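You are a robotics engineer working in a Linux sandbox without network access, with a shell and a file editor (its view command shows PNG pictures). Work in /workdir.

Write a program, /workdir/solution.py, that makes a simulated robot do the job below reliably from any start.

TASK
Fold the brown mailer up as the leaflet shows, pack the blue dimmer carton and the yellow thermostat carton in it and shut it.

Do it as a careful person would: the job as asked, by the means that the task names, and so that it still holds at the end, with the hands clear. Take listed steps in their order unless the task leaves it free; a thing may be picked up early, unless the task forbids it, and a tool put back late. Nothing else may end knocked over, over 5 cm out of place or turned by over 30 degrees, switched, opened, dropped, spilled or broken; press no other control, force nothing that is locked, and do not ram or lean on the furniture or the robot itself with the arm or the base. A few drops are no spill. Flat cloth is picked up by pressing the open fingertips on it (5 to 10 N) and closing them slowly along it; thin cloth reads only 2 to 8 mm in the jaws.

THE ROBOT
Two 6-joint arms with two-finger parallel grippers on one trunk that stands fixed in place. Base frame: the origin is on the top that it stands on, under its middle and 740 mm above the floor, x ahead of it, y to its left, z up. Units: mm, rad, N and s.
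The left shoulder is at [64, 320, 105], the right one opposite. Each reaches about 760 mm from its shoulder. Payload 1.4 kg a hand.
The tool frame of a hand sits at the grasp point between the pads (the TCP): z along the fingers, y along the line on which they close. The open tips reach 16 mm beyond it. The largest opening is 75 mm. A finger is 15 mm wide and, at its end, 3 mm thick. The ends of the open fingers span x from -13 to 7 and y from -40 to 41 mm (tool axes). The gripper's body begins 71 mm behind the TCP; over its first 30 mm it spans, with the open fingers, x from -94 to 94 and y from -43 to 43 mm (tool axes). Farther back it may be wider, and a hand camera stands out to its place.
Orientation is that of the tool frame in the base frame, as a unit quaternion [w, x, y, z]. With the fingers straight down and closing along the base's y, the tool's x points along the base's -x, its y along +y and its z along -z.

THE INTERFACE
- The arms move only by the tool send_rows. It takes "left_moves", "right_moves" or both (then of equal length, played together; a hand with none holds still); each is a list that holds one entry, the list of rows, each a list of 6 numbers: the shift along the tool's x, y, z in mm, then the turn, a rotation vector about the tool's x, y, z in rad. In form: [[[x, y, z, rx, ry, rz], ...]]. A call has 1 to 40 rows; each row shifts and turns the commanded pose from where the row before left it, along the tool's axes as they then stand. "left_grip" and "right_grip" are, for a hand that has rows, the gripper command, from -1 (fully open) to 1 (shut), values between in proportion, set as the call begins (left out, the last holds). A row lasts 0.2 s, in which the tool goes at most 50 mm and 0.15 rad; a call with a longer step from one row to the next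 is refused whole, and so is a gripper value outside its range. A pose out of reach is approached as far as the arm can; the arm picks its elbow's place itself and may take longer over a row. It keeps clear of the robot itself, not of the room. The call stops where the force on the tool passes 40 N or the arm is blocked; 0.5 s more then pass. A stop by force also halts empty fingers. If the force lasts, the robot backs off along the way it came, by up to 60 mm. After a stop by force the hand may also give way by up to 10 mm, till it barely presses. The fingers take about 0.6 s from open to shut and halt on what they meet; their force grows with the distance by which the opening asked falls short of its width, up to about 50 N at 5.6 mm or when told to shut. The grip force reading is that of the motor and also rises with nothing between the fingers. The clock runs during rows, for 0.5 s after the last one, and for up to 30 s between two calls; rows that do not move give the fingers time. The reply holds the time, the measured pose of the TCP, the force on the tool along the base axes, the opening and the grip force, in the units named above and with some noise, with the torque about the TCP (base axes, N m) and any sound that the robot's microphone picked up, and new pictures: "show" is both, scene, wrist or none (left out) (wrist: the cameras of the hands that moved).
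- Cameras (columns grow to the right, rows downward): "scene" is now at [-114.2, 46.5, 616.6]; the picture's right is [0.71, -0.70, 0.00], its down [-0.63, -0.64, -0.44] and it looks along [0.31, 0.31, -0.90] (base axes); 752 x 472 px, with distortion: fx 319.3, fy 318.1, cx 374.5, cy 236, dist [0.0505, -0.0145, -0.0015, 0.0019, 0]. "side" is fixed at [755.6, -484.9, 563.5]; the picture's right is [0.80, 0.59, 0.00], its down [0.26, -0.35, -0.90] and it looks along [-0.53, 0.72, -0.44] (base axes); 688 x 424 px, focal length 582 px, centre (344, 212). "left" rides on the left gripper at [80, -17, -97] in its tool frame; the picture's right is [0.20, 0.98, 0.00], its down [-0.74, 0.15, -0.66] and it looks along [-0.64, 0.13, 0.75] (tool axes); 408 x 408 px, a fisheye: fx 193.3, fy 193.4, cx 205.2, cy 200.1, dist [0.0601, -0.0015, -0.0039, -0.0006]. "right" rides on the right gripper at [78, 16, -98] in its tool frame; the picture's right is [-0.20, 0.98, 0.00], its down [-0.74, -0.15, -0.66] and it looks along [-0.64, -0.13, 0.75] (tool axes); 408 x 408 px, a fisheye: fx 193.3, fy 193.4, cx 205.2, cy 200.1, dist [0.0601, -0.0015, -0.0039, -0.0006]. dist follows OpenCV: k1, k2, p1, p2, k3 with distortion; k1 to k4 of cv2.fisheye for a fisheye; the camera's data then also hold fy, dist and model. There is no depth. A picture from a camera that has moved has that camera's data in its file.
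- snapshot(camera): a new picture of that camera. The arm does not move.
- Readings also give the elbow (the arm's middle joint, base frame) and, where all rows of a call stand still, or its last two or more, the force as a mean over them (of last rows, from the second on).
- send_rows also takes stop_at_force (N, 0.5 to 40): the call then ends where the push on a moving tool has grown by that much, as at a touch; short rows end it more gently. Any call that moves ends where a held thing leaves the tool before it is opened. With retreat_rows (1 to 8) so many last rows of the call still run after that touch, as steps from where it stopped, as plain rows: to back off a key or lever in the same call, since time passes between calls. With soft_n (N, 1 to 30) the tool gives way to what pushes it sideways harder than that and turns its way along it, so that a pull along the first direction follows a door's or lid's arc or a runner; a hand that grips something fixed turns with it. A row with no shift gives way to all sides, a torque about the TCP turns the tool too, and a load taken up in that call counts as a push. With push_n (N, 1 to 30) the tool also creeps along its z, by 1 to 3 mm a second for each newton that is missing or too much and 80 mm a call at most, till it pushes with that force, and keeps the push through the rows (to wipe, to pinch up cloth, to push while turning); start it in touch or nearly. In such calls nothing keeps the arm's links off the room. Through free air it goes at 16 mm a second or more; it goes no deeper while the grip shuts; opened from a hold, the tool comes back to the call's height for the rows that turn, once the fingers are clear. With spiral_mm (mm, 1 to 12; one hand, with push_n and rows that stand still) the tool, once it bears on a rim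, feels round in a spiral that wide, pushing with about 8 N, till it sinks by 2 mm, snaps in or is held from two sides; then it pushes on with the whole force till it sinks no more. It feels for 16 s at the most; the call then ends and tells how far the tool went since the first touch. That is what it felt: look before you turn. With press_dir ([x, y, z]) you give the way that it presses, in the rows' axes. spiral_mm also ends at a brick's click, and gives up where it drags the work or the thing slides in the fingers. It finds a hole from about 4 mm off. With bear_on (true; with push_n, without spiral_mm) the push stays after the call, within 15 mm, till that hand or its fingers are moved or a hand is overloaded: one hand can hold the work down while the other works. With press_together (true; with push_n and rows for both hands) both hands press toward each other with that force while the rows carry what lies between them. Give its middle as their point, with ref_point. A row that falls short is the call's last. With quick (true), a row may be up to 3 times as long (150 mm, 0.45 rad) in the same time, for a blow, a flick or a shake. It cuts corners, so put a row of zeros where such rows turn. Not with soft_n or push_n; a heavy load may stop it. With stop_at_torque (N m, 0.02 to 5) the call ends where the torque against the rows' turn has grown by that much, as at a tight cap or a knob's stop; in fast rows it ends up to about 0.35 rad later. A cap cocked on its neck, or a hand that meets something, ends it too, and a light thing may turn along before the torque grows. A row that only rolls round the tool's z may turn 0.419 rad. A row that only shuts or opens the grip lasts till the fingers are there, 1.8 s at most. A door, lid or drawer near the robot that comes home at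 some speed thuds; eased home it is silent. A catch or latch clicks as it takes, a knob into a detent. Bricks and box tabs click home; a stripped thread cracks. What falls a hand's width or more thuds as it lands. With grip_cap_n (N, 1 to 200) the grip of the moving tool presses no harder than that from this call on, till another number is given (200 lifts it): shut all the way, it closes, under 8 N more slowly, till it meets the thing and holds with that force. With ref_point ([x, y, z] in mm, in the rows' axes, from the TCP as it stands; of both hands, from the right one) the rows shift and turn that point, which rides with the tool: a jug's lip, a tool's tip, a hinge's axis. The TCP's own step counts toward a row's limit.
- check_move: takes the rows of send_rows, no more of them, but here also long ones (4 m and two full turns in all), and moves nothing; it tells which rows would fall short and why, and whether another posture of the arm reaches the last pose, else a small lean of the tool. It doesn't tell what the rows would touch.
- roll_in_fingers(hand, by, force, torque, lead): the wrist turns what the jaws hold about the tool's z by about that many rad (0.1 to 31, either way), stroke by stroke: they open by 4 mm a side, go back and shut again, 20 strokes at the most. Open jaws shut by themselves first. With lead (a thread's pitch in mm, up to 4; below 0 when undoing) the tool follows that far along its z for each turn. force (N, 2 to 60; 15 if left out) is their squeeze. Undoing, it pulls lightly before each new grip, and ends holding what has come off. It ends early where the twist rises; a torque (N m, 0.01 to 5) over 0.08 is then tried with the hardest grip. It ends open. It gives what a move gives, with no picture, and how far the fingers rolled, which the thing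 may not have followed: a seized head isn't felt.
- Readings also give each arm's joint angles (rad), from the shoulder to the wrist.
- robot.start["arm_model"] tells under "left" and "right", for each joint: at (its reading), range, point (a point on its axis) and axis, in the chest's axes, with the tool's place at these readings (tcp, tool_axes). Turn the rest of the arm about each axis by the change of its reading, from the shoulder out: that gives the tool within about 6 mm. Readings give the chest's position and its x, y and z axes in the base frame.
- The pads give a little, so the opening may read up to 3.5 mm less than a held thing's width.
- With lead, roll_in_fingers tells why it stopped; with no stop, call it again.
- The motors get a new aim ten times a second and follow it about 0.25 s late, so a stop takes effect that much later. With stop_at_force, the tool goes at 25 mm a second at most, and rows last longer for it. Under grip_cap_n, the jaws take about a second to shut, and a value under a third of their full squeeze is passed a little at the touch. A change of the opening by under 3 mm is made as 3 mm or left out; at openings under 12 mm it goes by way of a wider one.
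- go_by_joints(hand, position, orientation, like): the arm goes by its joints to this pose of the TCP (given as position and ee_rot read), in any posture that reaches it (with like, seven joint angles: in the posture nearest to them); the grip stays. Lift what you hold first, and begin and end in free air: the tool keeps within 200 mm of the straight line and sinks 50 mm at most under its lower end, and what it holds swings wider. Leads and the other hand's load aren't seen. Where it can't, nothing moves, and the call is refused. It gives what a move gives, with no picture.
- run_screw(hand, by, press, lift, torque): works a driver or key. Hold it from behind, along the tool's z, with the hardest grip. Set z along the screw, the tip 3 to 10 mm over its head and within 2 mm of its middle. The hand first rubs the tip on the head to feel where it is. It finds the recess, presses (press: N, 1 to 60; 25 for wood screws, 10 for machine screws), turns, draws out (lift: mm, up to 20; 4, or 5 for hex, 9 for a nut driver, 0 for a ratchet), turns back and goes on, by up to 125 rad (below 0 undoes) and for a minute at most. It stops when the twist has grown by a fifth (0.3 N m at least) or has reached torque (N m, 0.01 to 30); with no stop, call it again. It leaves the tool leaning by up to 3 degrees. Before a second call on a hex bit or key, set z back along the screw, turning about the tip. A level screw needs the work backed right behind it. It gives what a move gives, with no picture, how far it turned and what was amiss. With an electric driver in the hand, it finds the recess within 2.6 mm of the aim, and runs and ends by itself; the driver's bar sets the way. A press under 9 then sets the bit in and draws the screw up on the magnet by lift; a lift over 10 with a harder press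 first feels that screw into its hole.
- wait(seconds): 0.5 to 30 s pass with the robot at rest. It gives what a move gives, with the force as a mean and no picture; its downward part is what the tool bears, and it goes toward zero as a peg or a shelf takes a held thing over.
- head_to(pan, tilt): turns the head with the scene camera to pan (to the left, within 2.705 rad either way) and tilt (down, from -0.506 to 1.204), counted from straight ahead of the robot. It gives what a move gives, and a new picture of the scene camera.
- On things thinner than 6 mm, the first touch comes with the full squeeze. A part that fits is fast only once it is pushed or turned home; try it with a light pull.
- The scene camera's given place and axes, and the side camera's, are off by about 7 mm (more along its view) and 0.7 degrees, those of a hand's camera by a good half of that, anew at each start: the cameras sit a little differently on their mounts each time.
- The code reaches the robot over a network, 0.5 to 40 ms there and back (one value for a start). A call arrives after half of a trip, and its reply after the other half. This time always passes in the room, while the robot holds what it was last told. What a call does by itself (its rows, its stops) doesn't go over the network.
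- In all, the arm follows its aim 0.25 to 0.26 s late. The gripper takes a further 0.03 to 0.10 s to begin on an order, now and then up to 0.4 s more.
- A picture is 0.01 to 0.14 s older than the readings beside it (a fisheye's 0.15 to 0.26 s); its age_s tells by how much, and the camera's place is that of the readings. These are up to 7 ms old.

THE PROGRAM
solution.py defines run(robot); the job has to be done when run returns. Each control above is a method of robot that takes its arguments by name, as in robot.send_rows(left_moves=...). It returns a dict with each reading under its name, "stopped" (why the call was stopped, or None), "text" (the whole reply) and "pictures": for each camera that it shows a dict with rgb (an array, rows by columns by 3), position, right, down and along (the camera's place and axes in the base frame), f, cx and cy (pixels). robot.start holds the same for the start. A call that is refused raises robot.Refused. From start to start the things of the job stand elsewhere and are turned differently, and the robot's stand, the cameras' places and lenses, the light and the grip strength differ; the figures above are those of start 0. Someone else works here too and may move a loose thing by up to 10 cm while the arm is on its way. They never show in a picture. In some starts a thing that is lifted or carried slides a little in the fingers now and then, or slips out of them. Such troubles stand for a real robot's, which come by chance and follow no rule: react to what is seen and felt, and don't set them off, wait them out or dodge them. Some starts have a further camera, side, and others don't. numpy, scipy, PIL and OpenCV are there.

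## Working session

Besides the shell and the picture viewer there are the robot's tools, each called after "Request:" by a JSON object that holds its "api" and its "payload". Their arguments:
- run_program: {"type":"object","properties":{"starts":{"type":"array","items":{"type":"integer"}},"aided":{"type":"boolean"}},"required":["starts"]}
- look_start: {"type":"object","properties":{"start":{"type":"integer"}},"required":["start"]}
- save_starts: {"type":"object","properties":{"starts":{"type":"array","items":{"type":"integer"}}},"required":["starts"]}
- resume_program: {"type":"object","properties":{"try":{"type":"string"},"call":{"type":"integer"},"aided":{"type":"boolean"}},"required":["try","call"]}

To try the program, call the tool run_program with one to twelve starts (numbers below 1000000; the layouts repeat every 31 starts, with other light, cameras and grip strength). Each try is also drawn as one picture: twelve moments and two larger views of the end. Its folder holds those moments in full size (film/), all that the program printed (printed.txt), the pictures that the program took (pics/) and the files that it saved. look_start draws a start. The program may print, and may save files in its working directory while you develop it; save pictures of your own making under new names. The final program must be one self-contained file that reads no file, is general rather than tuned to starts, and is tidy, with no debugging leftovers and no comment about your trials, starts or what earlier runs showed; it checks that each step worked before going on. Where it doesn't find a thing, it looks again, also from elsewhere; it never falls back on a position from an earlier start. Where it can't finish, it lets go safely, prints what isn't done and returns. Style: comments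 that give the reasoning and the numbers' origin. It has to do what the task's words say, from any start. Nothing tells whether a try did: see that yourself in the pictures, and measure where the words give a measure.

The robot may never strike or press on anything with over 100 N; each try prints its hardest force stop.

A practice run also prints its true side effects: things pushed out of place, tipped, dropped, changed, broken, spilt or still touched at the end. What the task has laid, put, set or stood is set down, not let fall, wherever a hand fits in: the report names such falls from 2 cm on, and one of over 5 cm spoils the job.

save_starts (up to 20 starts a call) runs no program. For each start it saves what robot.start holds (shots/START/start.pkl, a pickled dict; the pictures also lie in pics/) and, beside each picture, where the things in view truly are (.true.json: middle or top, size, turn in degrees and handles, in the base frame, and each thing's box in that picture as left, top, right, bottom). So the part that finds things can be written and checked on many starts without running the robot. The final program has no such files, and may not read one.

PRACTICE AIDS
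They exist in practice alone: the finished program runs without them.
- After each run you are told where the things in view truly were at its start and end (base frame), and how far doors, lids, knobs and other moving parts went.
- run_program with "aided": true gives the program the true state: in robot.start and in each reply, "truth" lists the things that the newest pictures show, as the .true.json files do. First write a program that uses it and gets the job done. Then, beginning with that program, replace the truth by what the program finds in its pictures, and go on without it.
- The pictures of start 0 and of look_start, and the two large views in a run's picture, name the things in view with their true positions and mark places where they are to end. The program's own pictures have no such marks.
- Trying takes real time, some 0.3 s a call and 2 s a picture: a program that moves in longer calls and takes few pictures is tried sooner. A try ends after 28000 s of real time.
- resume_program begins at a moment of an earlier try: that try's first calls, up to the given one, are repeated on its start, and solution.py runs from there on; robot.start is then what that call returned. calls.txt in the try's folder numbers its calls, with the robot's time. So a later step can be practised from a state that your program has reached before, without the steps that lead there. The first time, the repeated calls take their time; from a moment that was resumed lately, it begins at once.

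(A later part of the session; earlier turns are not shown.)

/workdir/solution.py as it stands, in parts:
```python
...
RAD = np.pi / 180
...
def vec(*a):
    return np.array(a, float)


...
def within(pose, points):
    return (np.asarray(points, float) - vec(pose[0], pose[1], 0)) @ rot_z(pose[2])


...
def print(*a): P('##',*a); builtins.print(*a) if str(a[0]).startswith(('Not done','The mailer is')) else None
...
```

```bash
cd /workdir; cat tmp/lg.py | head -40; for r in 094_start85 094_start87; do cut -c1-190 runs/$r/out.txt | grep -v "^   [0-9]* t[0-9]* seen\|^survey\|plan.*here [0-9.]* cpu\|^[0-9]*       " | sed -n '/pack the blue/,/fold the wings/p'; done
```

```text
# lg.py RUN a b : readings of calls a..b in mailer axes, with the true hinges
import sys,pickle,glob,os,re; sys.path.insert(0,'/workdir'); os.chdir('/workdir/tmp')
from solution import *
import builtins; print=builtins.print
d=(glob.glob(f'../runs/{sys.argv[1]}') or sorted(glob.glob(f'../runs/{sys.argv[1]}*')))[-1]; log=pickle.load(open(d+'/log.pkl','rb')); a,b=int(sys.argv[2]),int(sys.argv[3]); M=None; H={}; last={}
st=pickle.load(open('../shots/0/start.pkl','rb')); arms={n:Arm(n,st) for n in('left','right')}
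f=lambda v:','.join(f'{x:.0f}' for x in v).replace('-0,','0,')
for e in log:
    r=e['reply']
    for t in r.get('truth') or []:
        if t['name']=='brown mailer': M=vec(*t['centre'][:2],t['yaw']*RAD); H['M']=f"{f(t['centre'][:2])},{t['yaw']:.0f}"+(f" tilt{t['tilt']}" if t['tilt']>1 else '')
        elif 'now' in t: H[''.join(w[0] for w in t['name'].split()[2:])]=f"{t['now']:.0f}".replace('-0','0')
    for A in arms.values(): A.read(r)
    if a<=e['n']<=b:
        s=f"{e['n']} t{r.get('t',0):.0f} {'' if e['name']=='send_rows' else e['name'][:4]}"
        for n,A in arms.items():
            A.command,A.offset,_=e['cmd'][n]; p=A.pose()[0]; fr=M if M is not None else np.zeros(3)
            t=f" | {n[0]} {f(within(fr,p))} e{f(rot_z(-fr[2])@(p-A.aim()[0]))} F{f(rot_z(-fr[2])@A.force)} w{A.opening:.0f}"+(f" g{r[n+'_gripper_force']:.0f}" if r.get(n+'_gripper_force',0)>2 and A.opening>.8 else '')
            key=np.r_[p,A.opening,A.aim()[0],r.get(n+'_gripper_force',0)/3]
            if (abs(p[1])<330 or p[2]<100) and (n not in last or abs(key-last[n]).max()>2): s+=t; last[n]=key
        ch={k:v for k,v in H.items() if last.get(k,'0')!=v}; last.update(ch)
        print(s,'|',' '.join(f'{k}={v}' for k,v in ch.items()),r.get('heard') or '',(r.get('stopped') or '')[:50])
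   plan pack the blue dimmer carton: here 1.36 -> [295.   0. -90.] 0.30 cpu101
367 t861 seen [297.   1.] -91 d0.018 s1.00 e[2.2 0.5] -0.8 f88 b87 L[-1, 1]
== 367 t861 pack the blue dimmer carton #1
   carton blue [238.1 270.2] 256 foot8 w50.0 vs head [-3.  -0.4 -8.2] [-1.9  1.2]
## the blue dimmer carton does not go down
386 t901 seen [297.   0.] -91 d0.018 s1.00 e[2.1 0.4] -0.6 f87 b86 L[-1, 1]
== 386 t901 pack the blue dimmer carton #2
## the blue dimmer carton does not go down
396 t927 seen [297.   0.] -91 d0.018 s1.00 e[2.  0.4] -0.5 f88 b86 L[-1, 1]
   plan pack the blue dimmer carton: here 0.71 -> [295. -40. -90.] 0.40 cpu113
405 t947 seen [294. -37.] -90 d0.004 s1.00 e[2.2 0.7] 0.1 f88 b87 L[-1, 1]
== 405 t947 pack the blue dimmer carton #3
415 t973 seen [295. -37.] -90 d0.005 s0.95 e[2.7 0.8] 0.2 f88 b87 L[-1, 1]
== 415 t973 pack the yellow thermostat carton #1
   carton yellow [225.2 182.3] 255 foot8 w42.0 vs head [ 2.7  0.3 -2.5] [5.2 1.3]
434 t1010 seen [295. -37.] -90 d0.006 s0.90 e[3.  0.7] 0.3 f88 b87 L[-1, 1]
   plan fold the wings and the tuck: here inf -> [310.   0. -90.] 0.39 cpu125
   plan pack the blue dimmer carton: here 1.36 -> [250.   0. -90.] 0.41 cpu81
382 t872 seen [254.  -1.] -91 d0.000 s1.00 e[ 4.5 -1.7] 0.4 f88 b91 L[-1, 1]
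== 382 t872 pack the blue dimmer carton #1
   carton blue [ 98.6 459.1] 1 foot8 w50.0 vs head [-10.2  -2.1  -0.4] [-5.4 -1.9]
## the blue dimmer carton does not go down
402 t917 seen [254.  -1.] -91 d0.000 s1.00 e[ 5.2 -2.6] 0.3 f88 b90 L[-1, 1]
== 402 t917 pack the blue dimmer carton #2
## the blue dimmer carton does not go down
412 t943 seen [254.  -0.] -91 d0.000 s1.00 e[ 5.2 -2.4] 0.4 f88 b90 L[-1, 1]
   plan pack the blue dimmer carton: here 0.81 -> [250. -40. -90.] 0.45 cpu93
421 t964 seen [250. -38.] -90 d0.000 s1.00 e[ 5.7 -1.4] 0.4 f88 b90 L[-1, 1]
== 421 t964 pack the blue dimmer carton #3
431 t993 seen [250. -38.] -90 d0.000 s0.95 e[ 5.6 -1.3] 0.4 f88 b90 L[-1, 1]
== 431 t993 pack the yellow thermostat carton #1
   carton yellow [  7.1 457.4] 1 foot8 w42.0 vs head [-9.  -5.5 -0.7] [-6.9 -1.6]
## the yellow thermostat carton does not go down
451 t1038 seen [250. -38.] -90 d0.002 s0.96 e[ 4.5 -1.3] 0.4 f88 b89 L[-1, 1]
== 451 t1038 pack the yellow thermostat carton #2
461 t1063 seen [250. -38.] -90 d0.002 s0.91 e[ 4.6 -1.3] 0.4 f89 b90 L[-1, 1]
   plan fold the wings and the tuck: here inf -> [250.   0. -90.] 0.44 cpu111
```

```bash
cd /workdir; python3 tmp/lg.py 094_start85 374 432 | grep -v "^[0-9]* t[0-9]* [a-z]* *|  *$"; python3 tmp/lg.py 094_start87 390 460 | grep -v "^[0-9]* t[0-9]* [a-z]* *|  *$"; cat > tmp/t13.py <<'E'
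# carton truth in mailer axes, per call with truth
import sys,pickle,glob,os; sys.path.insert(0,'/workdir'); os.chdir('/workdir/tmp')
from solution import *
import builtins; print=builtins.print
d=glob.glob(f'../runs/{sys.argv[1]}')[0]; log=pickle.load(open(d+'/log.pkl','rb')); a,b=int(sys.argv[2]),int(sys.argv[3]); M=None
for e in log:
    T={t['name']:t for t in e['reply'].get('truth') or []}
    if 'brown mailer' in T: t=T['brown mailer']; M=vec(*t['centre'][:2],t['yaw']*RAD)
    if a<=e['n']<=b:
        s=''
        for n,t in T.items():
            if 'carton' in n: s+=f" {n[:4]} {within(M,vec(*t['centre']))} yaw{t['yaw']-M[2]/RAD:.0f} tilt{t.get('tilt')}"
        if s: print(e['n'],s)
E
python3 tmp/t13.py 094_start85 374 434;  python3 tmp/t13.py 094_start87 390 461
```

```text
374 t872  | l -269,-60,14 e1,-3,0 F-2,-2,-3 w75 | M=295,0,-90 lfe=90 fw=90 low=90 lwt=82 liw=97 riw=86 rfe=90 rwt=95 lbe=90 bw=89 row=90 llw=-1 rlw=1 rbe=90 tf=-1  
375 t876  | l -269,-59,14 e1,-2,0 F0,-1,-0 w50 g23 |   
376 t877  | l -269,-58,53 e1,-1,-2 F0,0,-1 w50 g23 |   
377 t882  | l 24,-7,97 e-2,-3,-1 F-8,-3,-4 w50 g23 |   
379 t885  | l 26,-2,85 e0,-4,1 F1,0,0 w50 g24 |   
380 t887  | l 28,3,37 e0,-4,2 F1,-1,0 w50 g23 |   
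381 t889  | l 29,8,24 e2,1,21 F3,1,10 w50 g23 | l=-1  
382 t891  | l 24,3,87 e-3,1,-6 F0,1,-1 w50 g24 |   
383 t892  | l 24,3,87 e-1,-1,-0 F-3,-1,-2 w50 g23 |   
384 t894  | l 25,-22,143 e0,-2,-4 F-2,0,-3 w50 g23 |   
387 t909  | l 23,-7,97 e-3,-2,-1 F0,0,-0 w50 g24 |   
389 t911  | l 27,-1,87 e0,-3,3 F0,0,0 w50 g23 |   
390 t912  | l 27,4,36 e0,-2,2 F-2,0,0 w50 g24 |   
391 t915  | l 28,6,19 e0,1,16 F3,1,9 w50 g23 |   
392 t917  | l 25,2,88 e-2,-1,-5 F-2,0,-2 w50 g24 |   
393 t918  | l 24,1,88 e-1,-1,-0 F1,1,-0 w50 g24 |   
394 t920  | l 26,-23,142 e0,-2,-6 F0,0,-2 w50 g24 |   
397 t934  | r 44,-62,92 e0,-1,1 F1,0,0 w50 |   
399 t937  | r 44,-61,38 e0,-2,2 F-1,0,3 w50 |   
400 t938  | r 46,-58,37 e0,-2,0 F2,-3,0 w2 g51 | M=295,0,-90 tilt2  
401 t940  | r 46,-59,37 e-2,-1,-1 F-1,-2,-1 w2 g51 | M=293,-37,-90 tilt2  
402 t941  | r 47,-59,35 e0,-1,-1 F-2,1,1 w40 | M=292,-38,-90 l=0  
403 t942  | r 48,-60,89 e1,0,-3 F0,1,-1 w40 |   
406 t956  | l 27,-9,100 e1,-5,2 F8,4,3 w50 g23 |   
408 t958  | l 26,-1,86 e0,-3,2 F-1,-2,-1 w50 g24 |   
409 t960  | l 28,3,37 e1,-3,3 F4,2,1 w50 g23 |   
410 t962  | l 28,4,17 e2,-2,14 F4,1,8 w50 g23 |   
411 t964  | l 27,4,11 e1,-3,5 F-1,-1,1 w60 |   
412 t966  | l 27,-7,93 e0,-2,-3 F0,0,-1 w60 |   
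417 t981  | l -221,-71,64 e-1,-1,2 F3,2,3 w68 |   
419 t982  | l -221,-68,55 e-1,-1,2 F0,-1,1 w68 |   
420 t983  | l -220,-69,21 e0,-2,2 F-1,0,2 w68 |   
421 t985  | l -212,-60,13 e8,7,12 F0,-2,8 w68 |   
422 t985  | l -220,-68,14 e1,-1,-0 F0,0,-5 w68 |   
423 t988  | l -221,-68,14 e0,-1,-0 F0,0,-0 w42 g25 |   
424 t990  | l -221,-69,53 e-1,-2,-2 F3,4,2 w42 g25 |   
425 t993  | l -37,-6,98 e-1,-3,-0 F-2,-1,-2 w42 g25 |   
427 t996  | l -36,1,87 e0,-2,3 F-1,-1,1 w42 g25 |   
428 t997  | l -36,4,37 e0,-1,3 F0,0,-0 w42 g25 |   
429 t1000  | l -36,4,11 e0,-1,8 F1,0,5 w42 g25 |   
430 t1001  | l -36,4,11 e0,-1,5 F0,0,1 w52 |   
431 t1003  | l -36,-5,93 e0,0,-3 F1,0,-1 w52 |   
390 t886  | l -456,-157,15 e0,1,-0 F2,0,-2 w75 | M=249,1,-91 rfe=90 fw=90 row=90 rwt=81 riw=98 rbe=90 lfe=90 bw=91 low=90 liw=96 lwt=83 rlw=-1 lbe=90 l=-1 tf=-1  
391 t890  | l -456,-158,15 e0,0,-0 F0,0,0 w50 g23 |   
392 t891  | l -457,-157,53 e-1,2,-2 F5,-2,-4 w50 g23 |   
393 t898  | l 28,-6,103 e0,-4,5 F-2,0,-1 w50 g23 |   
395 t901  | l 29,2,88 e0,-3,4 F1,0,1 w50 g23 |   
396 t903  | l 28,7,36 e-1,-2,3 F1,0,0 w50 g23 |   
397 t905  | l 30,14,25 e0,6,22 F-1,-1,9 w50 g22 | bw=89 l=-3  
398 t907  | l 27,7,91 e-3,1,-2 F0,1,-2 w50 g22 | M=249,2,-91 l=-1  
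399 t908  | l 26,7,94 e-1,0,2 F-3,-2,-2 w50 g22 |   
400 t910  | l 27,-16,150 e-1,1,-2 F-1,0,-2 w50 g22 |   
403 t926  | l 27,-4,99 e-2,-3,1 F0,0,-1 w50 g22 |   
405 t928  | l 28,2,87 e-2,-4,3 F1,0,0 w50 g22 |   
406 t929  | l 31,8,35 e-1,-2,2 F0,0,0 w50 g22 |   
407 t932  | l 31,12,20 e0,4,17 F0,-1,8 w50 g22 | l=-3  
408 t934  | l 27,7,90 e-2,1,-3 F1,1,-2 w50 g22 | l=-2  
409 t935  | l 26,6,90 e-1,-1,0 F-3,-1,-2 w50 g22 |   
410 t937  | l 28,-16,147 e-1,0,-3 F-1,-1,-2 w50 g22 |   
413 t950  | r 51,-56,91 e3,1,-1 F2,0,-1 w50 |   
415 t953  | r 48,-55,36 e0,0,-0 F-1,-1,1 w50 |   
416 t954  | r 48,-57,35 e1,0,-1 F-1,0,0 w2 g59 | M=251,2,-90 tilt2 l=-1  
417 t956  | r 48,-56,36 e0,-1,-2 F-2,0,-1 w2 g59 | M=245,-37,-90 tilt2  
418 t957  | r 47,-55,35 e-1,-1,-0 F-2,1,2 w40 | M=244,-37,-90 l=0  
419 t958  | r 48,-55,89 e0,1,-3 F0,0,-1 w40 |   
422 t974  | l 28,-1,100 e-1,0,2 F-2,0,-1 w50 g22 |   
424 t976  | l 28,5,86 e0,-1,2 F0,-1,-0 w50 g22 |   
425 t977  | l 29,7,36 e0,0,2 F0,-1,0 w50 g22 |   
426 t980  | l 30,9,18 e1,1,15 F3,1,7 w50 g22 | l=-1  
427 t981  | l 27,8,12 e-1,1,6 F-1,0,2 w60 |   
428 t983  | l 28,-1,94 e0,1,-2 F-3,0,-2 w60 |   
434 t1003  | l -503,-226,64 e-3,2,2 F0,0,-1 w68 |   
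436 t1004  | l -496,-235,55 e-1,2,2 F0,1,1 w68 |   
437 t1005  | l -494,-236,22 e0,1,3 F4,2,0 w68 |   
438 t1007  | l -496,-237,16 e-2,0,15 F-2,0,14 w68 |   
439 t1008  | l -495,-236,18 e0,1,0 F0,0,-1 w68 |   
440 t1011  | l -495,-237,18 e0,0,-0 F0,0,-0 w42 g22 |   
441 t1012  | l -493,-235,54 e2,2,-1 F0,1,-2 w42 g21 |   
442 t1020  | l -35,-1,97 e-1,0,-1 F1,1,1 w42 g22 |   
444 t1023  | l -34,6,86 e-1,1,2 F0,-1,0 w42 g22 |   
445 t1024  | l -34,5,36 e0,0,2 F0,0,1 w42 g22 |   
446 t1027  | l -32,13,23 e2,7,20 F1,0,9 w42 g21 | l=-2  
447 t1029  | l -37,6,91 e-3,1,-2 F0,1,-2 w42 g20 | M=245,-37,-90 l=-1  
448 t1030  | l -38,7,92 e-1,1,0 F0,0,-0 w42 g21 |   
449 t1032  | l -38,-15,150 e-2,2,-1 F0,1,-1 w42 g21 |   
452 t1046  | l -34,-4,99 e-1,-2,1 F1,-1,1 w42 g21 |   
454 t1049  | l -35,4,87 e-1,0,3 F0,0,1 w42 g20 |   
455 t1050  | l -34,6,35 e-1,0,1 F0,0,0 w42 g21 |   
456 t1052  | l -32,8,18 e0,2,15 F0,0,8 w42 g20 |   
457 t1054  | l -33,7,14 e0,2,8 F-2,-1,2 w52 |   
458 t1056  | l -35,0,91 e-1,3,-5 F0,1,-1 w52 |   
374  blue [-269.  -55.   19.] yaw257 tilt0 yell [-181.  -75.   17.] yaw257 tilt0
375  blue [-267.  -56.   19.] yaw257 tilt0 yell [-181.  -75.   17.] yaw257 tilt0
376  blue [-267.  -55.   58.] yaw257 tilt0 yell [-181.  -75.   17.] yaw257 tilt0
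377  blue [ 26. -13. 101.] yaw269 tilt35 yell [-181.  -75.   17.] yaw257 tilt0
378  blue [ 26. -13. 101.] yaw269 tilt35 yell [-181.  -75.   17.] yaw257 tilt0
379  blue [29. -9. 89.] yaw269 tilt36 yell [-181.  -75.   17.] yaw257 tilt0
380  blue [30. -3. 41.] yaw270 tilt36 yell [-181.  -75.   17.] yaw257 tilt0
381  blue [30.  2. 30.] yaw270 tilt27 yell [-181.  -75.   17.] yaw257 tilt0
382  blue [25. -2. 92.] yaw269 tilt26 yell [-181.  -75.   17.] yaw257 tilt0
383  blue [25. -3. 92.] yaw269 tilt25 yell [-181.  -75.   17.] yaw257 tilt0
384  blue [ 27. -28. 148.] yaw269 tilt25 yell [-181.  -75.   17.] yaw257 tilt0
385  blue [-397.  -69.  119.] yaw270 tilt11 yell [-181.  -75.   17.] yaw257 tilt0
386  blue [-397.  -69.  119.] yaw270 tilt11 yell [-181.  -75.   17.] yaw257 tilt0
387  blue [ 25. -13. 102.] yaw269 tilt25 yell [-181.  -75.   17.] yaw257 tilt0
388  blue [ 25. -13. 102.] yaw269 tilt25 yell [-181.  -75.   17.] yaw257 tilt0
389  blue [29. -9. 92.] yaw269 tilt26 yell [-181.  -75.   17.] yaw257 tilt0
390  blue [29. -3. 41.] yaw270 tilt26 yell [-181.  -75.   17.] yaw257 tilt0
391  blue [30. -0. 26.] yaw270 tilt20 yell [-181.  -75.   17.] yaw257 tilt0
392  blue [26. -4. 94.] yaw270 tilt19 yell [-181.  -75.   17.] yaw257 tilt0
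393  blue [26. -5. 94.] yaw270 tilt18 yell [-181.  -75.   17.] yaw257 tilt0
394  blue [ 28. -30. 148.] yaw270 tilt18 yell [-181.  -75.   17.] yaw257 tilt0
395  blue [-397.  -70.  120.] yaw-90 tilt6 yell [-181.  -75.   17.] yaw257 tilt0
396  blue [-397.  -70.  120.] yaw-90 tilt6 yell [-181.  -75.   17.] yaw257 tilt0
397  blue [-397.  -70.  119.] yaw-90 tilt6 yell [-181.  -75.   17.] yaw257 tilt0
398  blue [-397.  -70.  119.] yaw-90 tilt6 yell [-181.  -75.   17.] yaw257 tilt0
399  blue [-396.  -70.  119.] yaw-90 tilt6 yell [-181.  -75.   17.] yaw257 tilt0
400  blue [-396.  -70.  119.] yaw-90 tilt6 yell [-181.  -75.   17.] yaw257 tilt0
401  blue [-433.  -68.  119.] yaw-90 tilt5 yell [-218.  -73.   17.] yaw257 tilt0
402  blue [-434.  -67.  119.] yaw-90 tilt5 yell [-219.  -72.   17.] yaw257 tilt0
403  blue [-434.  -67.  119.] yaw-90 tilt5 yell [-219.  -72.   17.] yaw257 tilt0
404  blue [-434.  -67.  119.] yaw-90 tilt5 yell [-219.  -72.   17.] yaw257 tilt0
405  blue [-434.  -67.  119.] yaw-90 tilt5 yell [-219.  -72.   17.] yaw257 tilt0
406  blue [ 28. -16. 105.] yaw270 tilt18 yell [-219.  -72.   17.] yaw257 tilt0
407  blue [ 29. -16. 105.] yaw270 tilt18 yell [-219.  -72.   17.] yaw257 tilt0
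408  blue [29. -9. 92.] yaw-90 tilt19 yell [-219.  -72.   17.] yaw257 tilt0
409  blue [30. -4. 42.] yaw-90 tilt19 yell [-219.  -72.   17.] yaw257 tilt0
410  blue [29. -3. 23.] yaw270 tilt15 yell [-219.  -72.   17.] yaw257 tilt0
411  blue [29. -1. 14.] yaw270 tilt0 yell [-219.  -72.   17.] yaw257 tilt0
412  blue [29. -1. 14.] yaw270 tilt0 yell [-219.  -72.   17.] yaw257 tilt0
413  blue [29. -1. 14.] yaw270 tilt0 yell [-219.  -72.   17.] yaw257 tilt0
414  blue [29. -1. 14.] yaw270 tilt0 yell [-219.  -72.   17.] yaw257 tilt0
415  blue [29. -1. 14.] yaw270 tilt0 yell [-219.  -72.   17.] yaw257 tilt0
416  blue [29. -1. 14.] yaw270 tilt0 yell [-219.  -72.   17.] yaw257 tilt0
417  blue [29. -1. 14.] yaw270 tilt0 yell [-219.  -72.   17.] yaw257 tilt0
418  blue [29. -1. 14.] yaw270 tilt0 yell [-219.  -72.   17.] yaw257 tilt0
419  blue [29. -1. 14.] yaw270 tilt0 yell [-219.  -72.   17.] yaw257 tilt0
420  blue [29. -1. 14.] yaw270 tilt0 yell [-219.  -72.   17.] yaw257 tilt0
421  blue [29. -1. 14.] yaw270 tilt0 yell [-211.  -64.   17.] yaw259 tilt0
422  blue [29. -1. 14.] yaw270 tilt0 yell [-212.  -65.   17.] yaw258 tilt0
423  blue [29. -1. 14.] yaw270 tilt0 yell [-217.  -64.   17.] yaw259 tilt0
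424  blue [29. -1. 14.] yaw270 tilt0 yell [-217.  -66.   55.] yaw257 tilt2
425  blue [29. -1. 14.] yaw270 tilt0 yell [-34.  -4. 100.] yaw269 tilt2
426  blue [29. -1. 14.] yaw270 tilt0 yell [-34.  -4. 100.] yaw269 tilt2
427  blue [29. -1. 14.] yaw270 tilt0 yell [-34.   3.  89.] yaw270 tilt3
428  blue [29. -1. 14.] yaw270 tilt0 yell [-34.   7.  38.] yaw270 tilt3
429  blue [29. -1. 14.] yaw270 tilt0 yell [-34.   7.  13.] yaw270 tilt3
430  blue [29. -1. 14.] yaw270 tilt0 yell [-34.   8.  12.] yaw270 tilt0
431  blue [29. -1. 14.] yaw270 tilt0 yell [-34.   8.  12.] yaw270 tilt0
432  blue [29. -1. 14.] yaw270 tilt0 yell [-34.   8.  12.] yaw270 tilt0
433  blue [29. -1. 14.] yaw270 tilt0 yell [-34.   8.  12.] yaw270 tilt0
434  blue [29. -1. 14.] yaw270 tilt0 yell [-34.   8.  12.] yaw270 tilt0
390  blue [-457.4 -153.    19. ] yaw182 tilt0 yell [-453.8 -243.    17. ] yaw182 tilt0
391  blue [-457.4 -153.    19. ] yaw182 tilt0 yell [-453.8 -243.    17. ] yaw182 tilt0
392  blue [-458.4 -153.    57. ] yaw182 tilt0 yell [-453.8 -243.    17. ] yaw182 tilt0
393  blue [ 25.3 -17.6 103. ] yaw89 tilt37 yell [-453.8 -243.    17. ] yaw182 tilt0
394  blue [ 26.3 -17.5 103. ] yaw90 tilt37 yell [-453.8 -243.    17. ] yaw182 tilt0
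395  blue [ 26.2 -10.5  88. ] yaw90 tilt37 yell [-453.8 -243.    17. ] yaw182 tilt0
396  blue [26.1 -5.5 36. ] yaw90 tilt37 yell [-453.8 -243.    17. ] yaw182 tilt0
397  blue [26.   1.5 29. ] yaw90 tilt24 yell [-453.8 -243.    17. ] yaw182 tilt0
398  blue [24.1 -5.6 94. ] yaw89 tilt22 yell [-452.8 -242.9   17. ] yaw182 tilt0
399  blue [24.1 -6.6 97. ] yaw89 tilt22 yell [-452.8 -242.9   17. ] yaw182 tilt0
400  blue [ 24.5 -29.6 152. ] yaw89 tilt22 yell [-452.8 -242.9   17. ] yaw182 tilt0
401  blue [-394.5  -31.9  123. ] yaw91 tilt8 yell [-452.8 -242.9   17. ] yaw182 tilt0
402  blue [-394.5  -31.9  123. ] yaw91 tilt8 yell [-452.8 -242.9   17. ] yaw182 tilt0
403  blue [ 24.3 -18.6 101. ] yaw89 tilt24 yell [-452.8 -242.9   17. ] yaw182 tilt0
404  blue [ 24.3 -18.6 101. ] yaw89 tilt24 yell [-452.8 -242.9   17. ] yaw182 tilt0
405  blue [ 26.2 -12.5  88. ] yaw89 tilt24 yell [-452.8 -242.9   17. ] yaw182 tilt0
406  blue [28.1 -5.5 37. ] yaw89 tilt24 yell [-452.8 -242.9   17. ] yaw182 tilt0
407  blue [28.  -0.5 24. ] yaw90 tilt16 yell [-452.8 -242.9   17. ] yaw182 tilt0
408  blue [24.1 -5.6 94. ] yaw89 tilt14 yell [-452.8 -242.9   17. ] yaw182 tilt0
409  blue [23.1 -6.6 94. ] yaw90 tilt14 yell [-452.8 -242.9   17. ] yaw182 tilt0
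410  blue [ 25.5 -29.6 150. ] yaw89 tilt14 yell [-452.8 -242.9   17. ] yaw182 tilt0
411  blue [-395.5  -32.9  118. ] yaw91 tilt5 yell [-452.8 -242.9   17. ] yaw182 tilt0
412  blue [-395.5  -32.9  118. ] yaw91 tilt5 yell [-452.8 -242.9   17. ] yaw182 tilt0
413  blue [-395.5  -32.9  118. ] yaw91 tilt4 yell [-452.8 -242.9   17. ] yaw182 tilt0
414  blue [-395.5  -32.9  118. ] yaw91 tilt4 yell [-452.8 -242.9   17. ] yaw182 tilt0
415  blue [-395.5  -32.9  118. ] yaw91 tilt4 yell [-452.8 -242.9   17. ] yaw182 tilt0
416  blue [-396.  -28.  118.] yaw90 tilt4 yell [-457. -237.   17.] yaw181 tilt0
417  blue [-435.  -22.  118.] yaw90 tilt4 yell [-496. -231.   17.] yaw181 tilt0
418  blue [-435.  -21.  118.] yaw90 tilt4 yell [-496. -230.   17.] yaw181 tilt0
419  blue [-435.  -21.  118.] yaw90 tilt4 yell [-496. -230.   17.] yaw181 tilt0
420  blue [-435.  -21.  118.] yaw90 tilt4 yell [-496. -230.   17.] yaw181 tilt0
421  blue [-435.  -21.  118.] yaw90 tilt4 yell [-496. -230.   17.] yaw181 tilt0
422  blue [ 25. -15. 101.] yaw89 tilt17 yell [-496. -230.   17.] yaw181 tilt0
423  blue [ 25. -15. 101.] yaw89 tilt17 yell [-496. -230.   17.] yaw181 tilt0
424  blue [25. -9. 87.] yaw90 tilt17 yell [-496. -230.   17.] yaw181 tilt0
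425  blue [26. -6. 37.] yaw90 tilt17 yell [-496. -230.   17.] yaw181 tilt0
426  blue [26. -4. 20.] yaw90 tilt10 yell [-496. -230.   17.] yaw181 tilt0
427  blue [26. -3. 14.] yaw90 tilt0 yell [-496. -230.   17.] yaw181 tilt0
428  blue [25. -3. 14.] yaw89 tilt0 yell [-496. -230.   17.] yaw181 tilt0
429  blue [25. -3. 14.] yaw89 tilt0 yell [-496. -230.   17.] yaw181 tilt0
430  blue [25. -3. 14.] yaw89 tilt0 yell [-496. -230.   17.] yaw181 tilt0
431  blue [25. -3. 14.] yaw89 tilt0 yell [-496. -230.   17.] yaw181 tilt0
432  blue [25. -3. 14.] yaw89 tilt0 yell [-496. -230.   17.] yaw181 tilt0
433  blue [25. -3. 14.] yaw89 tilt0 yell [-496. -230.   17.] yaw181 tilt0
434  blue [25. -3. 14.] yaw89 tilt0 yell [-496. -230.   17.] yaw181 tilt0
435  blue [25. -3. 14.] yaw89 tilt0 yell [-496. -230.   17.] yaw181 tilt0
436  blue [25. -3. 14.] yaw89 tilt0 yell [-496. -230.   17.] yaw181 tilt0
437  blue [25. -3. 14.] yaw89 tilt0 yell [-496. -230.   17.] yaw181 tilt0
438  blue [25. -3. 14.] yaw89 tilt0 yell [-496. -230.   17.] yaw181 tilt0
439  blue [25. -3. 14.] yaw89 tilt0 yell [-496. -230.   17.] yaw181 tilt0
440  blue [25. -3. 14.] yaw89 tilt0 yell [-496. -232.   17.] yaw182 tilt0
441  blue [25. -3. 14.] yaw89 tilt0 yell [-494. -231.   53.] yaw182 tilt0
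442  blue [25. -3. 14.] yaw89 tilt0 yell [-38. -13.  95.] yaw90 tilt37
443  blue [25. -3. 14.] yaw89 tilt0 yell [-37. -13.  94.] yaw90 tilt37
444  blue [25. -3. 14.] yaw89 tilt0 yell [-37.  -7.  84.] yaw91 tilt37
445  blue [25. -3. 14.] yaw89 tilt0 yell [-36.  -6.  34.] yaw91 tilt37
446  blue [25. -3. 14.] yaw89 tilt0 yell [-36.   0.  24.] yaw90 tilt24
447  blue [25. -4. 14.] yaw89 tilt0 yell [-40.  -7.  92.] yaw89 tilt22
448  blue [25. -4. 14.] yaw89 tilt0 yell [-40.  -7.  92.] yaw89 tilt22
449  blue [25. -4. 14.] yaw89 tilt0 yell [-40. -30. 151.] yaw89 tilt22
450  blue [25. -4. 14.] yaw89 tilt0 yell [-435.  -21.  118.] yaw89 tilt8
451  blue [25. -4. 14.] yaw89 tilt0 yell [-435.  -21.  118.] yaw89 tilt8
452  blue [25. -4. 14.] yaw89 tilt0 yell [-37. -19. 100.] yaw89 tilt22
453  blue [25. -4. 14.] yaw89 tilt0 yell [-37. -19. 100.] yaw89 tilt22
454  blue [25. -4. 14.] yaw89 tilt0 yell [-37. -11.  87.] yaw89 tilt22
455  blue [25. -4. 14.] yaw89 tilt0 yell [-37.  -8.  36.] yaw89 tilt22
456  blue [25. -4. 14.] yaw89 tilt0 yell [-36.  -6.  20.] yaw89 tilt17
457  blue [25. -4. 14.] yaw89 tilt0 yell [-36.  -4.  12.] yaw89 tilt0
458  blue [25. -4. 14.] yaw89 tilt0 yell [-36.  -4.  12.] yaw89 tilt0
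459  blue [25. -4. 14.] yaw89 tilt0 yell [-36.  -4.  12.] yaw89 tilt0
460  blue [25. -4. 14.] yaw89 tilt0 yell [-36.  -4.  12.] yaw89 tilt0
461  blue [25. -4. 14.] yaw89 tilt0 yell [-36.  -4.  12.] yaw89 tilt0
```

```bash
cd /workdir; cut -c1-190 runs/094_start76/out.txt | grep -v "^   [0-9]* t[0-9]* seen\|^survey\|plan.*here [0-9.]* cpu" | sed -n '/== .*fold the wings/,/lower the lid/p'; cut -c1-190 runs/094_start76/out.txt | grep -v "^   [0-9]* t[0-9]* seen\|^survey\|plan.*here [0-9.]* cpu" | grep -B3 -A3 "ears in #2"
```

```text
== 474 t1075 fold the wings and the tuck #1
483       twisted: l [-103.5   60.4  120.2] e[-0.2  1.1 -0.2] F[ 0.1 -1.4 -0.2] w2 r [ 55.3  36.7 172.9] e[-0.   2.5 19.4] F[ 1.6 -0.6  4.5] w2 | M[262.0, 2.0] -91.0 t0 lbe=90 lfe=90 liw=97 
492       released: l [-103.2   59.7  120.2] e[-1.   2.4 -0.3] F[ 0.6 -0.7  0.2] w2 r [141.8  52.5 119.2] e[ 0.  -1.2 -1.4] F[-1.6 -2.6  1.6] w30 | M[264.0, 3.0] -91.0 t0 lbe=90 lfe=90 liw=9
498       pinched: l [-102.4   60.5  120.2] e[-1.1  2.6 -0.3] F[-0.3 -0.5  0.1] w2 r [ 49.4  58.3 118. ] e[ 0.6 -3.1  2.1] F[ 0.5 -1.3  1.4] w7 | M[260.0, 6.0] -93.0 t0 bw=90 lbe=90 llw=2 lo
501       released: l [-137.9   50.7  118.4] e[ 0.2 -0.3 -2.1] F[ 4.2 -5.3 -0.9] w30 r [ 48.6  58.8 117.9] e[ 0.8 -2.6  2.1] F[ 1.2 -1.1  0.7] w7 | M[260.0, 5.0] -93.0 t0 bw=90 lbe=90 llw=54
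507       pinched: l [-43.4  58.3 117.5] e[ 1.2 -3.   1.5] F[-1.9 -5.2  0.5] w8 r [ 48.2  59.7 117.8] e[ 0.4 -3.8  2. ] F[ 1.7 -0.7  1. ] w7 | M[257.0, 4.0] -92.0 t0 bw=90 lbe=90 liw=97 llw=
510       wings done: l [-122.5   46.7  114.3] e[ 1.  -0.3 -2.1] F[ 0.1 -0.6 -0.1] w36 r [128.3  48.  115. ] e[-1.  -1.2 -1.3] F[ 4.5  7.5 -0.4] w36 | M[268.0, 4.0] -91.0 t0 lbe=90 lfe=90 li
513 t1176 seen [270.   3.] -91 d0.006 s0.86 e[ 2.5 -0.7] -0.2 f89 b88 l8 t28 w+109 w-120(101) L[-1, 1]
== 513 t1176 fold the wings and the tuck #2
## the fingers missed the wing
519 t1193 seen [273.   3.] -92 d0.006 s0.86 e[ 2.5 -0.5] 0.0 f89 b88 l8 t28 w+109(103) w-120 L[-1, 1]
   plan fold the wings and the tuck: here 1.07 -> [ 265.   20. -100.] 0.62 cpu125
528 t1216 seen [266.  18.] -100 d0.007 s0.86 e[ 2.7 -0.9] 0.4 f89 b89 l8 t24 w+108(103) w-125(101) L[-1, 1]
== 528 t1216 fold the wings and the tuck #3
## the fingers missed the wing
534 t1231 seen [267.  16.] -101 d0.006 s0.86 e[ 2.4 -1.7] -0.3 f89 b89 l9 t24 w+109(103) w-110(101) L[-1, 1]
   plan fold the wings and the tuck: here 0.95 -> [265.  20. -80.] 0.67 cpu134
543 t1256 seen [266.  25.] -81 d0.004 s0.85 e[ 2.1 -0.1] -0.9 f89 b89 t52 w+110 w-103 L[-1, 1]
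== 543 t1256 fold the wings and the tuck #4
## the fingers missed the wing
549 t1272 seen [269.  24.] -82 d0.005 s0.86 e[ 2.8 -0. ] -0.1 f89 b89 t52 w+107 w-103 L[-1, 1]
   plan lower the lid: here 0.69 -> [250.   0. -90.] 0.41 cpu140
246       twisted: l [-26.5 -12.5   2.5] e[58.9 37.3 45.4] F[-0.7 -0.2 17.5] w0 r [157.3 -13.8   5.8] e[ 3.3 -1.7  8.1] F[2.8 0.4 5.3] w2 | M[291.0, -4.0] -90.0 t0 bw=77 fw=75 lbe=53 lfe=86 
251       pushed over: l [-26.1 -13.4   2.5] e[58.4 37.9 45.4] F[-0.8 -0.3 17.5] w0 r [133.4 -13.3  25.7] e[2.5 0.7 2. ] F[2.8 0.  2.8] w0 | M[291.0, -4.0] -91.0 t0 bw=77 fw=76 lbe=53 lfe=86
256 t587 seen [291.  -5.] -91 d0.000 s1.00 e[ 0.5 -0.1] 0.0 f73 b78 fe+90 be+84 o+11 t+49(66) i+46(20) fe-88 be-55
== 256 t587 fold the left ears in #2
278 t637 seen [292.  -5.] -91 d0.000 s1.00 e[ 0.7 -0.5] -0.1 f73 b72 fe+89 be+83 o+12 t+45(66) i+49(20) fe-89 be-84
== 278 t637 crease the left side wall #1
287       prised 0 True: l [-204.   -11.1   47.2] e[-40.5  -7.   -3. ] F[-8.4  0.9  4.9] w0 r [ 28.9 -13.2   3.4] e[-56.   36.5  46.2] F[-0.3  0.2 19. ] w0 | M[291.0, -5.0] -91.0 t0 bw=71 fw
```

```bash
cd /workdir; cat src/b2_model.py src/b3_see.py
```

```text
# ------------------------------------------------------------------ the hinged mailer

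def mirrored(half):
    return half + [(-x, y) for x, y in half[::-1]]


def panel_table():
    """name: (parent, a point of the crease, direction away from it, outline), all on the flat blank.
    Side panels are named with + or - for their side."""
    ear = [(90, 63), (145, 64.5), (145, 103.5), (119.5, 117.3), (90, 119.5)]
    table = {'floor': (None, (0, 59), (0, -1), mirrored([(93.3, -59), (93.3, 59)])),
             'front': ('floor', (0, -59), (0, -1), mirrored([(90, -121.3), (90, -59)])),
             'back': ('floor', (0, 59), (0, 1), mirrored([(90, 59), (90, 122)])),
             'lid': ('back', (0, 122), (0, 1), mirrored([(82.2, 122), (82.2, 236.2)])),
             'tuck': ('lid', (0, 236.2), (0, 1), mirrored([(77, 236.2), (77, 270), (74, 281), (66, 289), (55, 291.5)]))}
    for s, side in ((1, '+'), (-1, '-')):
        for name, parent, x, outline in (
                ('front ear', 'front', 90, [(x, -y) for x, y in ear]), ('back ear', 'back', 90, ear),
                ('outer', 'floor', 93.3, [(93.3, -60), (156.3, -60), (156.3, 60), (93.3, 60)]),
                ('top', 'outer' + side, 156.3, [(156.3, -58), (163.1, -56), (163.1, 56), (156.3, 58)]),
                ('inner', 'top' + side, 163.1, [(163.1, -56), (223, -53), (223, 53), (163.1, 56)]),
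                ('wing', 'lid', 82.2, [(82.2, 124), (100, 129), (116, 143.5), (128, 160), (135.5, 173), (135.5, 208),
                                       (82.2, 227.3)])):
            table[name + side] = (parent, (s * x, 0), (s, 0), [(s * x, y) for x, y in outline])
    return table


PANELS = panel_table()
MID = 1.5                                # the creases lie in the middle of the card


def panel_frames(angles):
    """For each panel the turn and shift that take its flat points to mailer axes; angles in degrees."""
    frames = {None: (np.eye(3), np.zeros(3))}
    for name, (parent, point, away, _) in PANELS.items():
        (R, t), point = frames[parent], vec(*point, MID)
        fold = rot(vec(away[1], -away[0], 0) * angles.get(name, 0) * RAD)
        frames[name] = (R @ fold, t + R @ (point - fold @ point))
    return frames


def on_panel(angles, name, x, y, z=MID):
    R, t = panel_frames(angles)[name]
    return R @ vec(x, y, z) + t


def panel_cloud(outline, spacing=14):
    """Points all over a flat panel."""
    corners = np.array(outline, np.float32)
    (x0, y0), (x1, y1) = corners.min(0), corners.max(0)
    grid = [(x, y) for x in np.linspace(x0, x1, int((x1 - x0) / spacing) + 2)
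            for y in np.linspace(y0, y1, int((y1 - y0) / spacing) + 2)]
    return np.array([(x, y, MID) for x, y in grid if cv2.pointPolygonTest(corners, (float(x), float(y)), True) > -4])


CLOUDS = {name: panel_cloud(panel[3]) for name, panel in PANELS.items()}


SIGN = {1: '+', -1: '-'}


def side_creases(side):
    return [name + SIGN[side] for name in ('front ear', 'back ear', 'outer', 'top', 'inner')]


class Mailer:
    """What is known of the mailer: its pose (x, y, yaw), its creases' angles in degrees, and which sides are locked."""

    def __init__(self, pose, angles=None, locked=()):
        self.pose, self.angles, self.locked = np.array(pose, float), dict.fromkeys(PANELS, 0) | (angles or {}), set(locked)

    def copy(self, angles=None):
        return Mailer(self.pose, self.angles | (angles or {}), self.locked)

    def lock(self, side):
        self.locked.add(side)
        self.angles.update(dict.fromkeys(side_creases(side) + ['front', 'back'], 90))

    def cloud(self):
        frames = panel_frames(self.angles)
        return placed(self.pose, np.vstack([points @ frames[name][0].T + frames[name][1] for name, points in CLOUDS.items()]))

    def spreads(self):
        """The creases that are free to move, and by how much (degrees) a fit may turn each at one go."""
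        fixed = ['floor'] + [name for side in self.locked for name in side_creases(side)]
        return {name: 1 if self.locked and name in ('front', 'back') else 5 for name in PANELS if name not in fixed}

    def choices(self):
        """For each loose part, all the ways in which it may stand."""
        parts = [] if self.locked else [[{name: a, 'floor': 0} for a in range(0, 110, 6)] for name in ('back', 'front')]
        if not self.locked and self.angles['back'] < 62:               # the lid may outweigh the floor and tip it up
            parts.append([{'floor': a, 'back': a, 'front': b} for a in range(0, 45, 4) for b in range(0, 61, 10)])
        shutting = len(self.locked) == 2
        parts.append([{'lid': a, 'tuck': b} for a in range(-12, 97 if shutting else 25, 6) for b in range(-15, 125 if shutting else 35, 12)])
        for side, sign in SIGN.items():
            if shutting:
                parts.append([{'wing' + sign: a} for a in range(0, 130, 10)])
            if side not in self.locked:
                parts += [[{ear + sign: a} for a in range(-24, 110, 8)] for ear in ('front ear', 'back ear')]
                # The two creases at a side wall's top lie so close that only the sum of their angles shows.
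                parts.append([{'outer' + sign: a, 'top' + sign: b / 2, 'inner' + sign: b / 2}
                              for a in range(0, 91, 10) for b in range(0, 181 if a > 60 else 131, 10)])
        return parts

# ------------------------------------------------------------------ seeing the mailer

SLABS = {name: vec(*((x, y, z) for x, y in panel[3] for z in (.4, 2.6))) for name, panel in PANELS.items()}


class Plan:
    """A picture redrawn on a level plane, in square cells. The grid is laid askew, so that no edge of a thing that
    stands square to the robot runs along it."""

    def __init__(self, view, points, margin, cell, height=0):
        self.eye, self.cell, self.height, self.axes, self.corner = view.t, cell, height, rot_z(.4), np.zeros(2)
        spots = self.cells(points)
        self.corner = spots.min(0) - margin / cell
        u, v = np.meshgrid(*(np.arange(n) for n in np.ptp(spots, axis=0) + 2 * margin / cell))
        self.points = self.place(np.dstack([u, v]))
        self.pixels = view.project(self.points).astype(np.float32)
        self.colour = self.redraw(view.smooth)
        self.seen = self.redraw(np.ones(view.smooth.shape[:2])) > .99
        red, yellow = tints(self.colour)
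        self.warmth, lit = red + yellow, self.colour.max(2) > 35
        self.green = lit & (red < -.09) & (yellow > -.05)
        self.blue = lit & (yellow < -.22) & (red < -.17)
        self.yellow = lit & (yellow > .68) & (red < .4)

    def redraw(self, image):
        return cv2.remap(image.astype(np.float32), self.pixels, None, cv2.INTER_LINEAR)

    def grown(self, mask, by):
        disc = cv2.getStructuringElement(cv2.MORPH_ELLIPSE, (2 * int(np.ceil(by / self.cell)) + 1,) * 2)
        return cv2.dilate(np.uint8(mask), disc) > 0

    def filled(self, mask, by):
        """A mask without its holes and gaps of up to twice `by` mm."""
        return ~self.grown(~self.grown(mask, by), by)

    def cells(self, points):
        """The cells in which points show."""
        rays = np.asarray(points) - self.eye
        return ((self.eye + rays * (self.height - self.eye[2]) / rays[..., 2:]) @ self.axes)[..., :2] / self.cell - self.corner

    def place(self, cells):
        return ((np.asarray(cells) + self.corner) * self.cell) @ self.axes[:, :2].T + self.height * UP

    def covered(self, *clouds):
        """The cells behind convex things, each given by points that span it."""
        mask = np.zeros(self.seen.shape, np.uint8)
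        for points in clouds:
            cv2.fillConvexPoly(mask, cv2.convexHull(np.int32(self.cells(points) * 16)), 1, shift=4)
        return mask > 0

    def behind(self, balls):
        rays = self.points[::3, ::3] - self.eye
        rays, mask = rays / np.linalg.norm(rays, axis=2, keepdims=True), np.zeros(rays.shape[:2], bool)
        for ball in balls:
            to = ball[:3] - self.eye
            mask = mask | (rays @ to > np.sqrt(max(to @ to - (ball[3] + 8) ** 2, 0)))
        return cv2.resize(np.uint8(mask), self.seen.shape[::-1], interpolation=cv2.INTER_NEAREST) > 0

    def draw(self, pose, angles):
        """For each cell the number of the mailer's panel that shows there, or 0."""
        frames, turn = panel_frames(angles), rot_z(pose[2])
        labels, heights = np.zeros(self.seen.shape, np.uint8), np.zeros(self.seen.shape, np.float32)
        foot = self.cells(self.eye * (1, 1, 0))
        for k, (name, slab) in enumerate(SLABS.items()):
            R, t = frames[name]
            corners = (slab @ R.T + t) @ turn.T + (pose[0], pose[1], 0)
            spots = self.cells(corners)
            (x0, y0), (x1, y1) = (np.clip(ends, 0, labels.shape[::-1]).astype(int) for ends in (spots.min(0), spots.max(0) + 2))
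            if x1 > x0 and y1 > y0:
                mask = np.zeros((y1 - y0, x1 - x0), np.uint8)
                cv2.fillConvexPoly(mask, cv2.convexHull(np.int32((spots - (x0, y0)) * 16)), 1, shift=4)
                # How far a plane is enlarged on the plan changes linearly from cell to cell, and tells what lies on top.
                normal, scale = turn @ R[:, 2], self.eye[2] / (self.eye[2] - corners[:, 2])
                a, b, c = self.axes.T @ normal / (normal @ (corners.mean(0) - self.eye) + 1e-6) * (self.cell, self.cell, -self.eye[2])
                near = np.clip(np.float32(a * (np.arange(x0, x1) - foot[0]) + c) + np.float32(b * (np.arange(y0, y1) - foot[1]))[:, None],
                               scale.min(), scale.max())
                on_top = (mask > 0) & (near > heights[y0:y1, x0:x1])
                heights[y0:y1, x0:x1][on_top], labels[y0:y1, x0:x1][on_top] = near[on_top], k + 1
        return labels


BLOCK, CAP, GAIN = 12, .3, 3.5


class Sighting:
    """Fits the hinged mailer to a picture of the head camera: drawn, it has to cover the card and nothing else,
    and each panel has to be of one shade."""

    def __init__(self, view, points, margin, cell, others=()):
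        plan = self.plan = Plan(view, points, margin, cell)
        # Card has a warmth of 0.44, the room's floor 0.14 and the top -0.06: an edge lies half way.
        around = np.clip(cv2.erode(plan.warmth, np.ones((9, 9))), -.06, .14)
        self.card = np.clip(((plan.warmth - around) / (.42 - around) - .5) * 2 + .5, 0, 1)
        arms = plan.behind(view.balls) & (self.card < .5) & ~plan.grown(plan.green, 3)
        hidden = arms | plan.filled(plan.blue | plan.yellow, 14) | plan.covered(*others)
        self.weight = np.float32(plan.seen & ~plan.grown(hidden, 4.5))
        self.shade, self.sure = np.log(plan.colour[..., 0] + 10), (self.weight > 0) & (self.card > .9)
        # Corners are dark, so shades are compared only within small blocks.
        rows, columns = np.indices(self.card.shape) // BLOCK
        self.blocks = (rows * (columns.max() + 1) + columns) * (len(PANELS) + 1)

    def misfit(self, pose, angles):
        """Two pictures: of wrong cover, and of shades that differ from their panel's."""
        labels = self.plan.draw(pose, angles)
        inside = (labels > 0) & self.sure
        panel, shade = self.blocks[inside] + labels[inside], self.shade[inside]
        uneven = np.zeros(labels.shape, np.float32)
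        uneven[inside] = np.clip(shade - (np.bincount(panel, shade) / np.maximum(np.bincount(panel), 1))[panel], -CAP, CAP) * GAIN
        return np.dstack([self.weight * ((labels > 0) - self.card), uneven])

    def cost(self, pose, angles):
        """The wrongly drawn area, in square millimetres."""
        return float((self.misfit(pose, angles) ** 2).sum()) * self.plan.cell ** 2

    def shift(self, mailer, turns):
        """Slide and turn the mailer as a whole to where it covers most card."""
        found, votes = [(0, mailer.pose)], self.weight * (2 * self.card - 1)
        for turn in turns:
            pose = mailer.pose + (0, 0, turn * RAD)
            labels = self.plan.draw(pose, mailer.angles)
            x, y, w, h = cv2.boundingRect(labels)
            _, score, _, spot = cv2.minMaxLoc(cv2.matchTemplate(votes, np.float32(labels[y:y + h, x:x + w] > 0), cv2.TM_CCORR))
            found.append((score, pose + self.plan.place(spot) - self.plan.place((x, y))))
        mailer.pose = max(found, key=lambda pair: pair[0])[1]

    def scan(self, mailer, expected):
        """Try each loose part all over its range. What does not show stays as it is expected to be."""
        for choices in mailer.choices():
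            present = {name: mailer.angles[name] for name in choices[0]}
            mailer.angles.update(min([present] + choices, key=lambda choice: self.cost(mailer.pose, mailer.angles | choice) + sum(
                3 * min(abs(angle - expected[name]), 40) for name, angle in choice.items())))

    def refine(self, mailer, spreads, blurs):
        """Gauss-Newton on the pose and on the creases of `spreads`, which tells how far (degrees) each may be off."""
        names = list(spreads)
        start = x = np.r_[mailer.pose, [mailer.angles[name] for name in names]]
        prior = np.diag(np.r_[40, 40, .3, list(spreads.values())] ** -2.)
        steps = np.r_[1, 1, .008, [.6 if name in ('back', 'lid') else 1.5 for name in names]] * self.plan.cell / 2.25
        for blur in blurs:
            def blurred(x):
                misfit = self.misfit(x[:3], mailer.angles | dict(zip(names, x[3:])))
                return cv2.GaussianBlur(misfit, (0, 0), blur)[::2, ::2].ravel()

            miss = blurred(x)
            J = np.array([blurred(x + step) - blurred(x - step) for step in np.diag(steps * blur)]).T / (2 * steps * blur)
            x = x - np.linalg.solve(J.T @ J + prior, J.T @ miss + prior @ (x - start))
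        mailer.pose = x[:3]
        mailer.angles.update(zip(names, x[3:]))

    def doubt(self, mailer):
        """The part of the drawn mailer that lies on no card, or card next to it that it leaves out; and the part that shows."""
        drawn = self.plan.draw(mailer.pose, mailer.angles) > 0
        wrong = self.weight * abs(drawn - self.card) * self.plan.grown(drawn, 25)
        shown = (self.weight * drawn).sum()
        return (~self.plan.grown(wrong < .5, 3)).sum() / (shown + 1), shown / (drawn.sum() + 1)


def see_mailer(view, guesses, others):
    """The mailer that explains a picture best, beginning from each of the guesses, and its sighting."""
    rough = Sighting(view, np.vstack([guess.cloud() for guess in guesses]), 150, 3.5, others)
    found = []
    for guess in guesses:
        for turns in ((), range(-36, 37, 4)):             # either it has stayed in its place, or it has not
            mailer = guess.copy()
            rough.shift(mailer, turns)
            for _ in range(2):
                rough.scan(mailer, guess.angles)
                rough.refine(mailer, {}, (2, 1.5))
            rough.refine(mailer, mailer.spreads(), (1.5,))
            found.append((rough.cost(mailer.pose, mailer.angles) + 60 * len(found), mailer, guess))
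    _, mailer, guess = min(found, key=lambda entry: entry[0])
    fine = Sighting(view, mailer.cloud(), 50, 1.5, others)
    fine.refine(mailer, mailer.spreads(), (3, 2))
    fine.scan(mailer, guess.angles)
    fine.refine(mailer, mailer.spreads(), (2, 1.5, 1.5))
    return mailer, fine


def follow_mailer(view, known, others):
    """The same for a mailer that may have been moved, but not folded. It stays put unless elsewhere fits much better."""
    rough = Sighting(view, known.cloud(), 150, 3.5, others)
    stayed, moved = known.copy(), known.copy()
    rough.shift(moved, range(-36, 37, 4))
    for mailer in (stayed, moved):
        rough.refine(mailer, {}, (2, 1.5))
    mailer = moved if rough.cost(moved.pose, moved.angles) < rough.cost(stayed.pose, stayed.angles) - 600 else stayed
    fine = Sighting(view, mailer.cloud(), 50, 2, others)
    fine.refine(mailer, {}, (3, 2, 1.5))
    return mailer, fine
```

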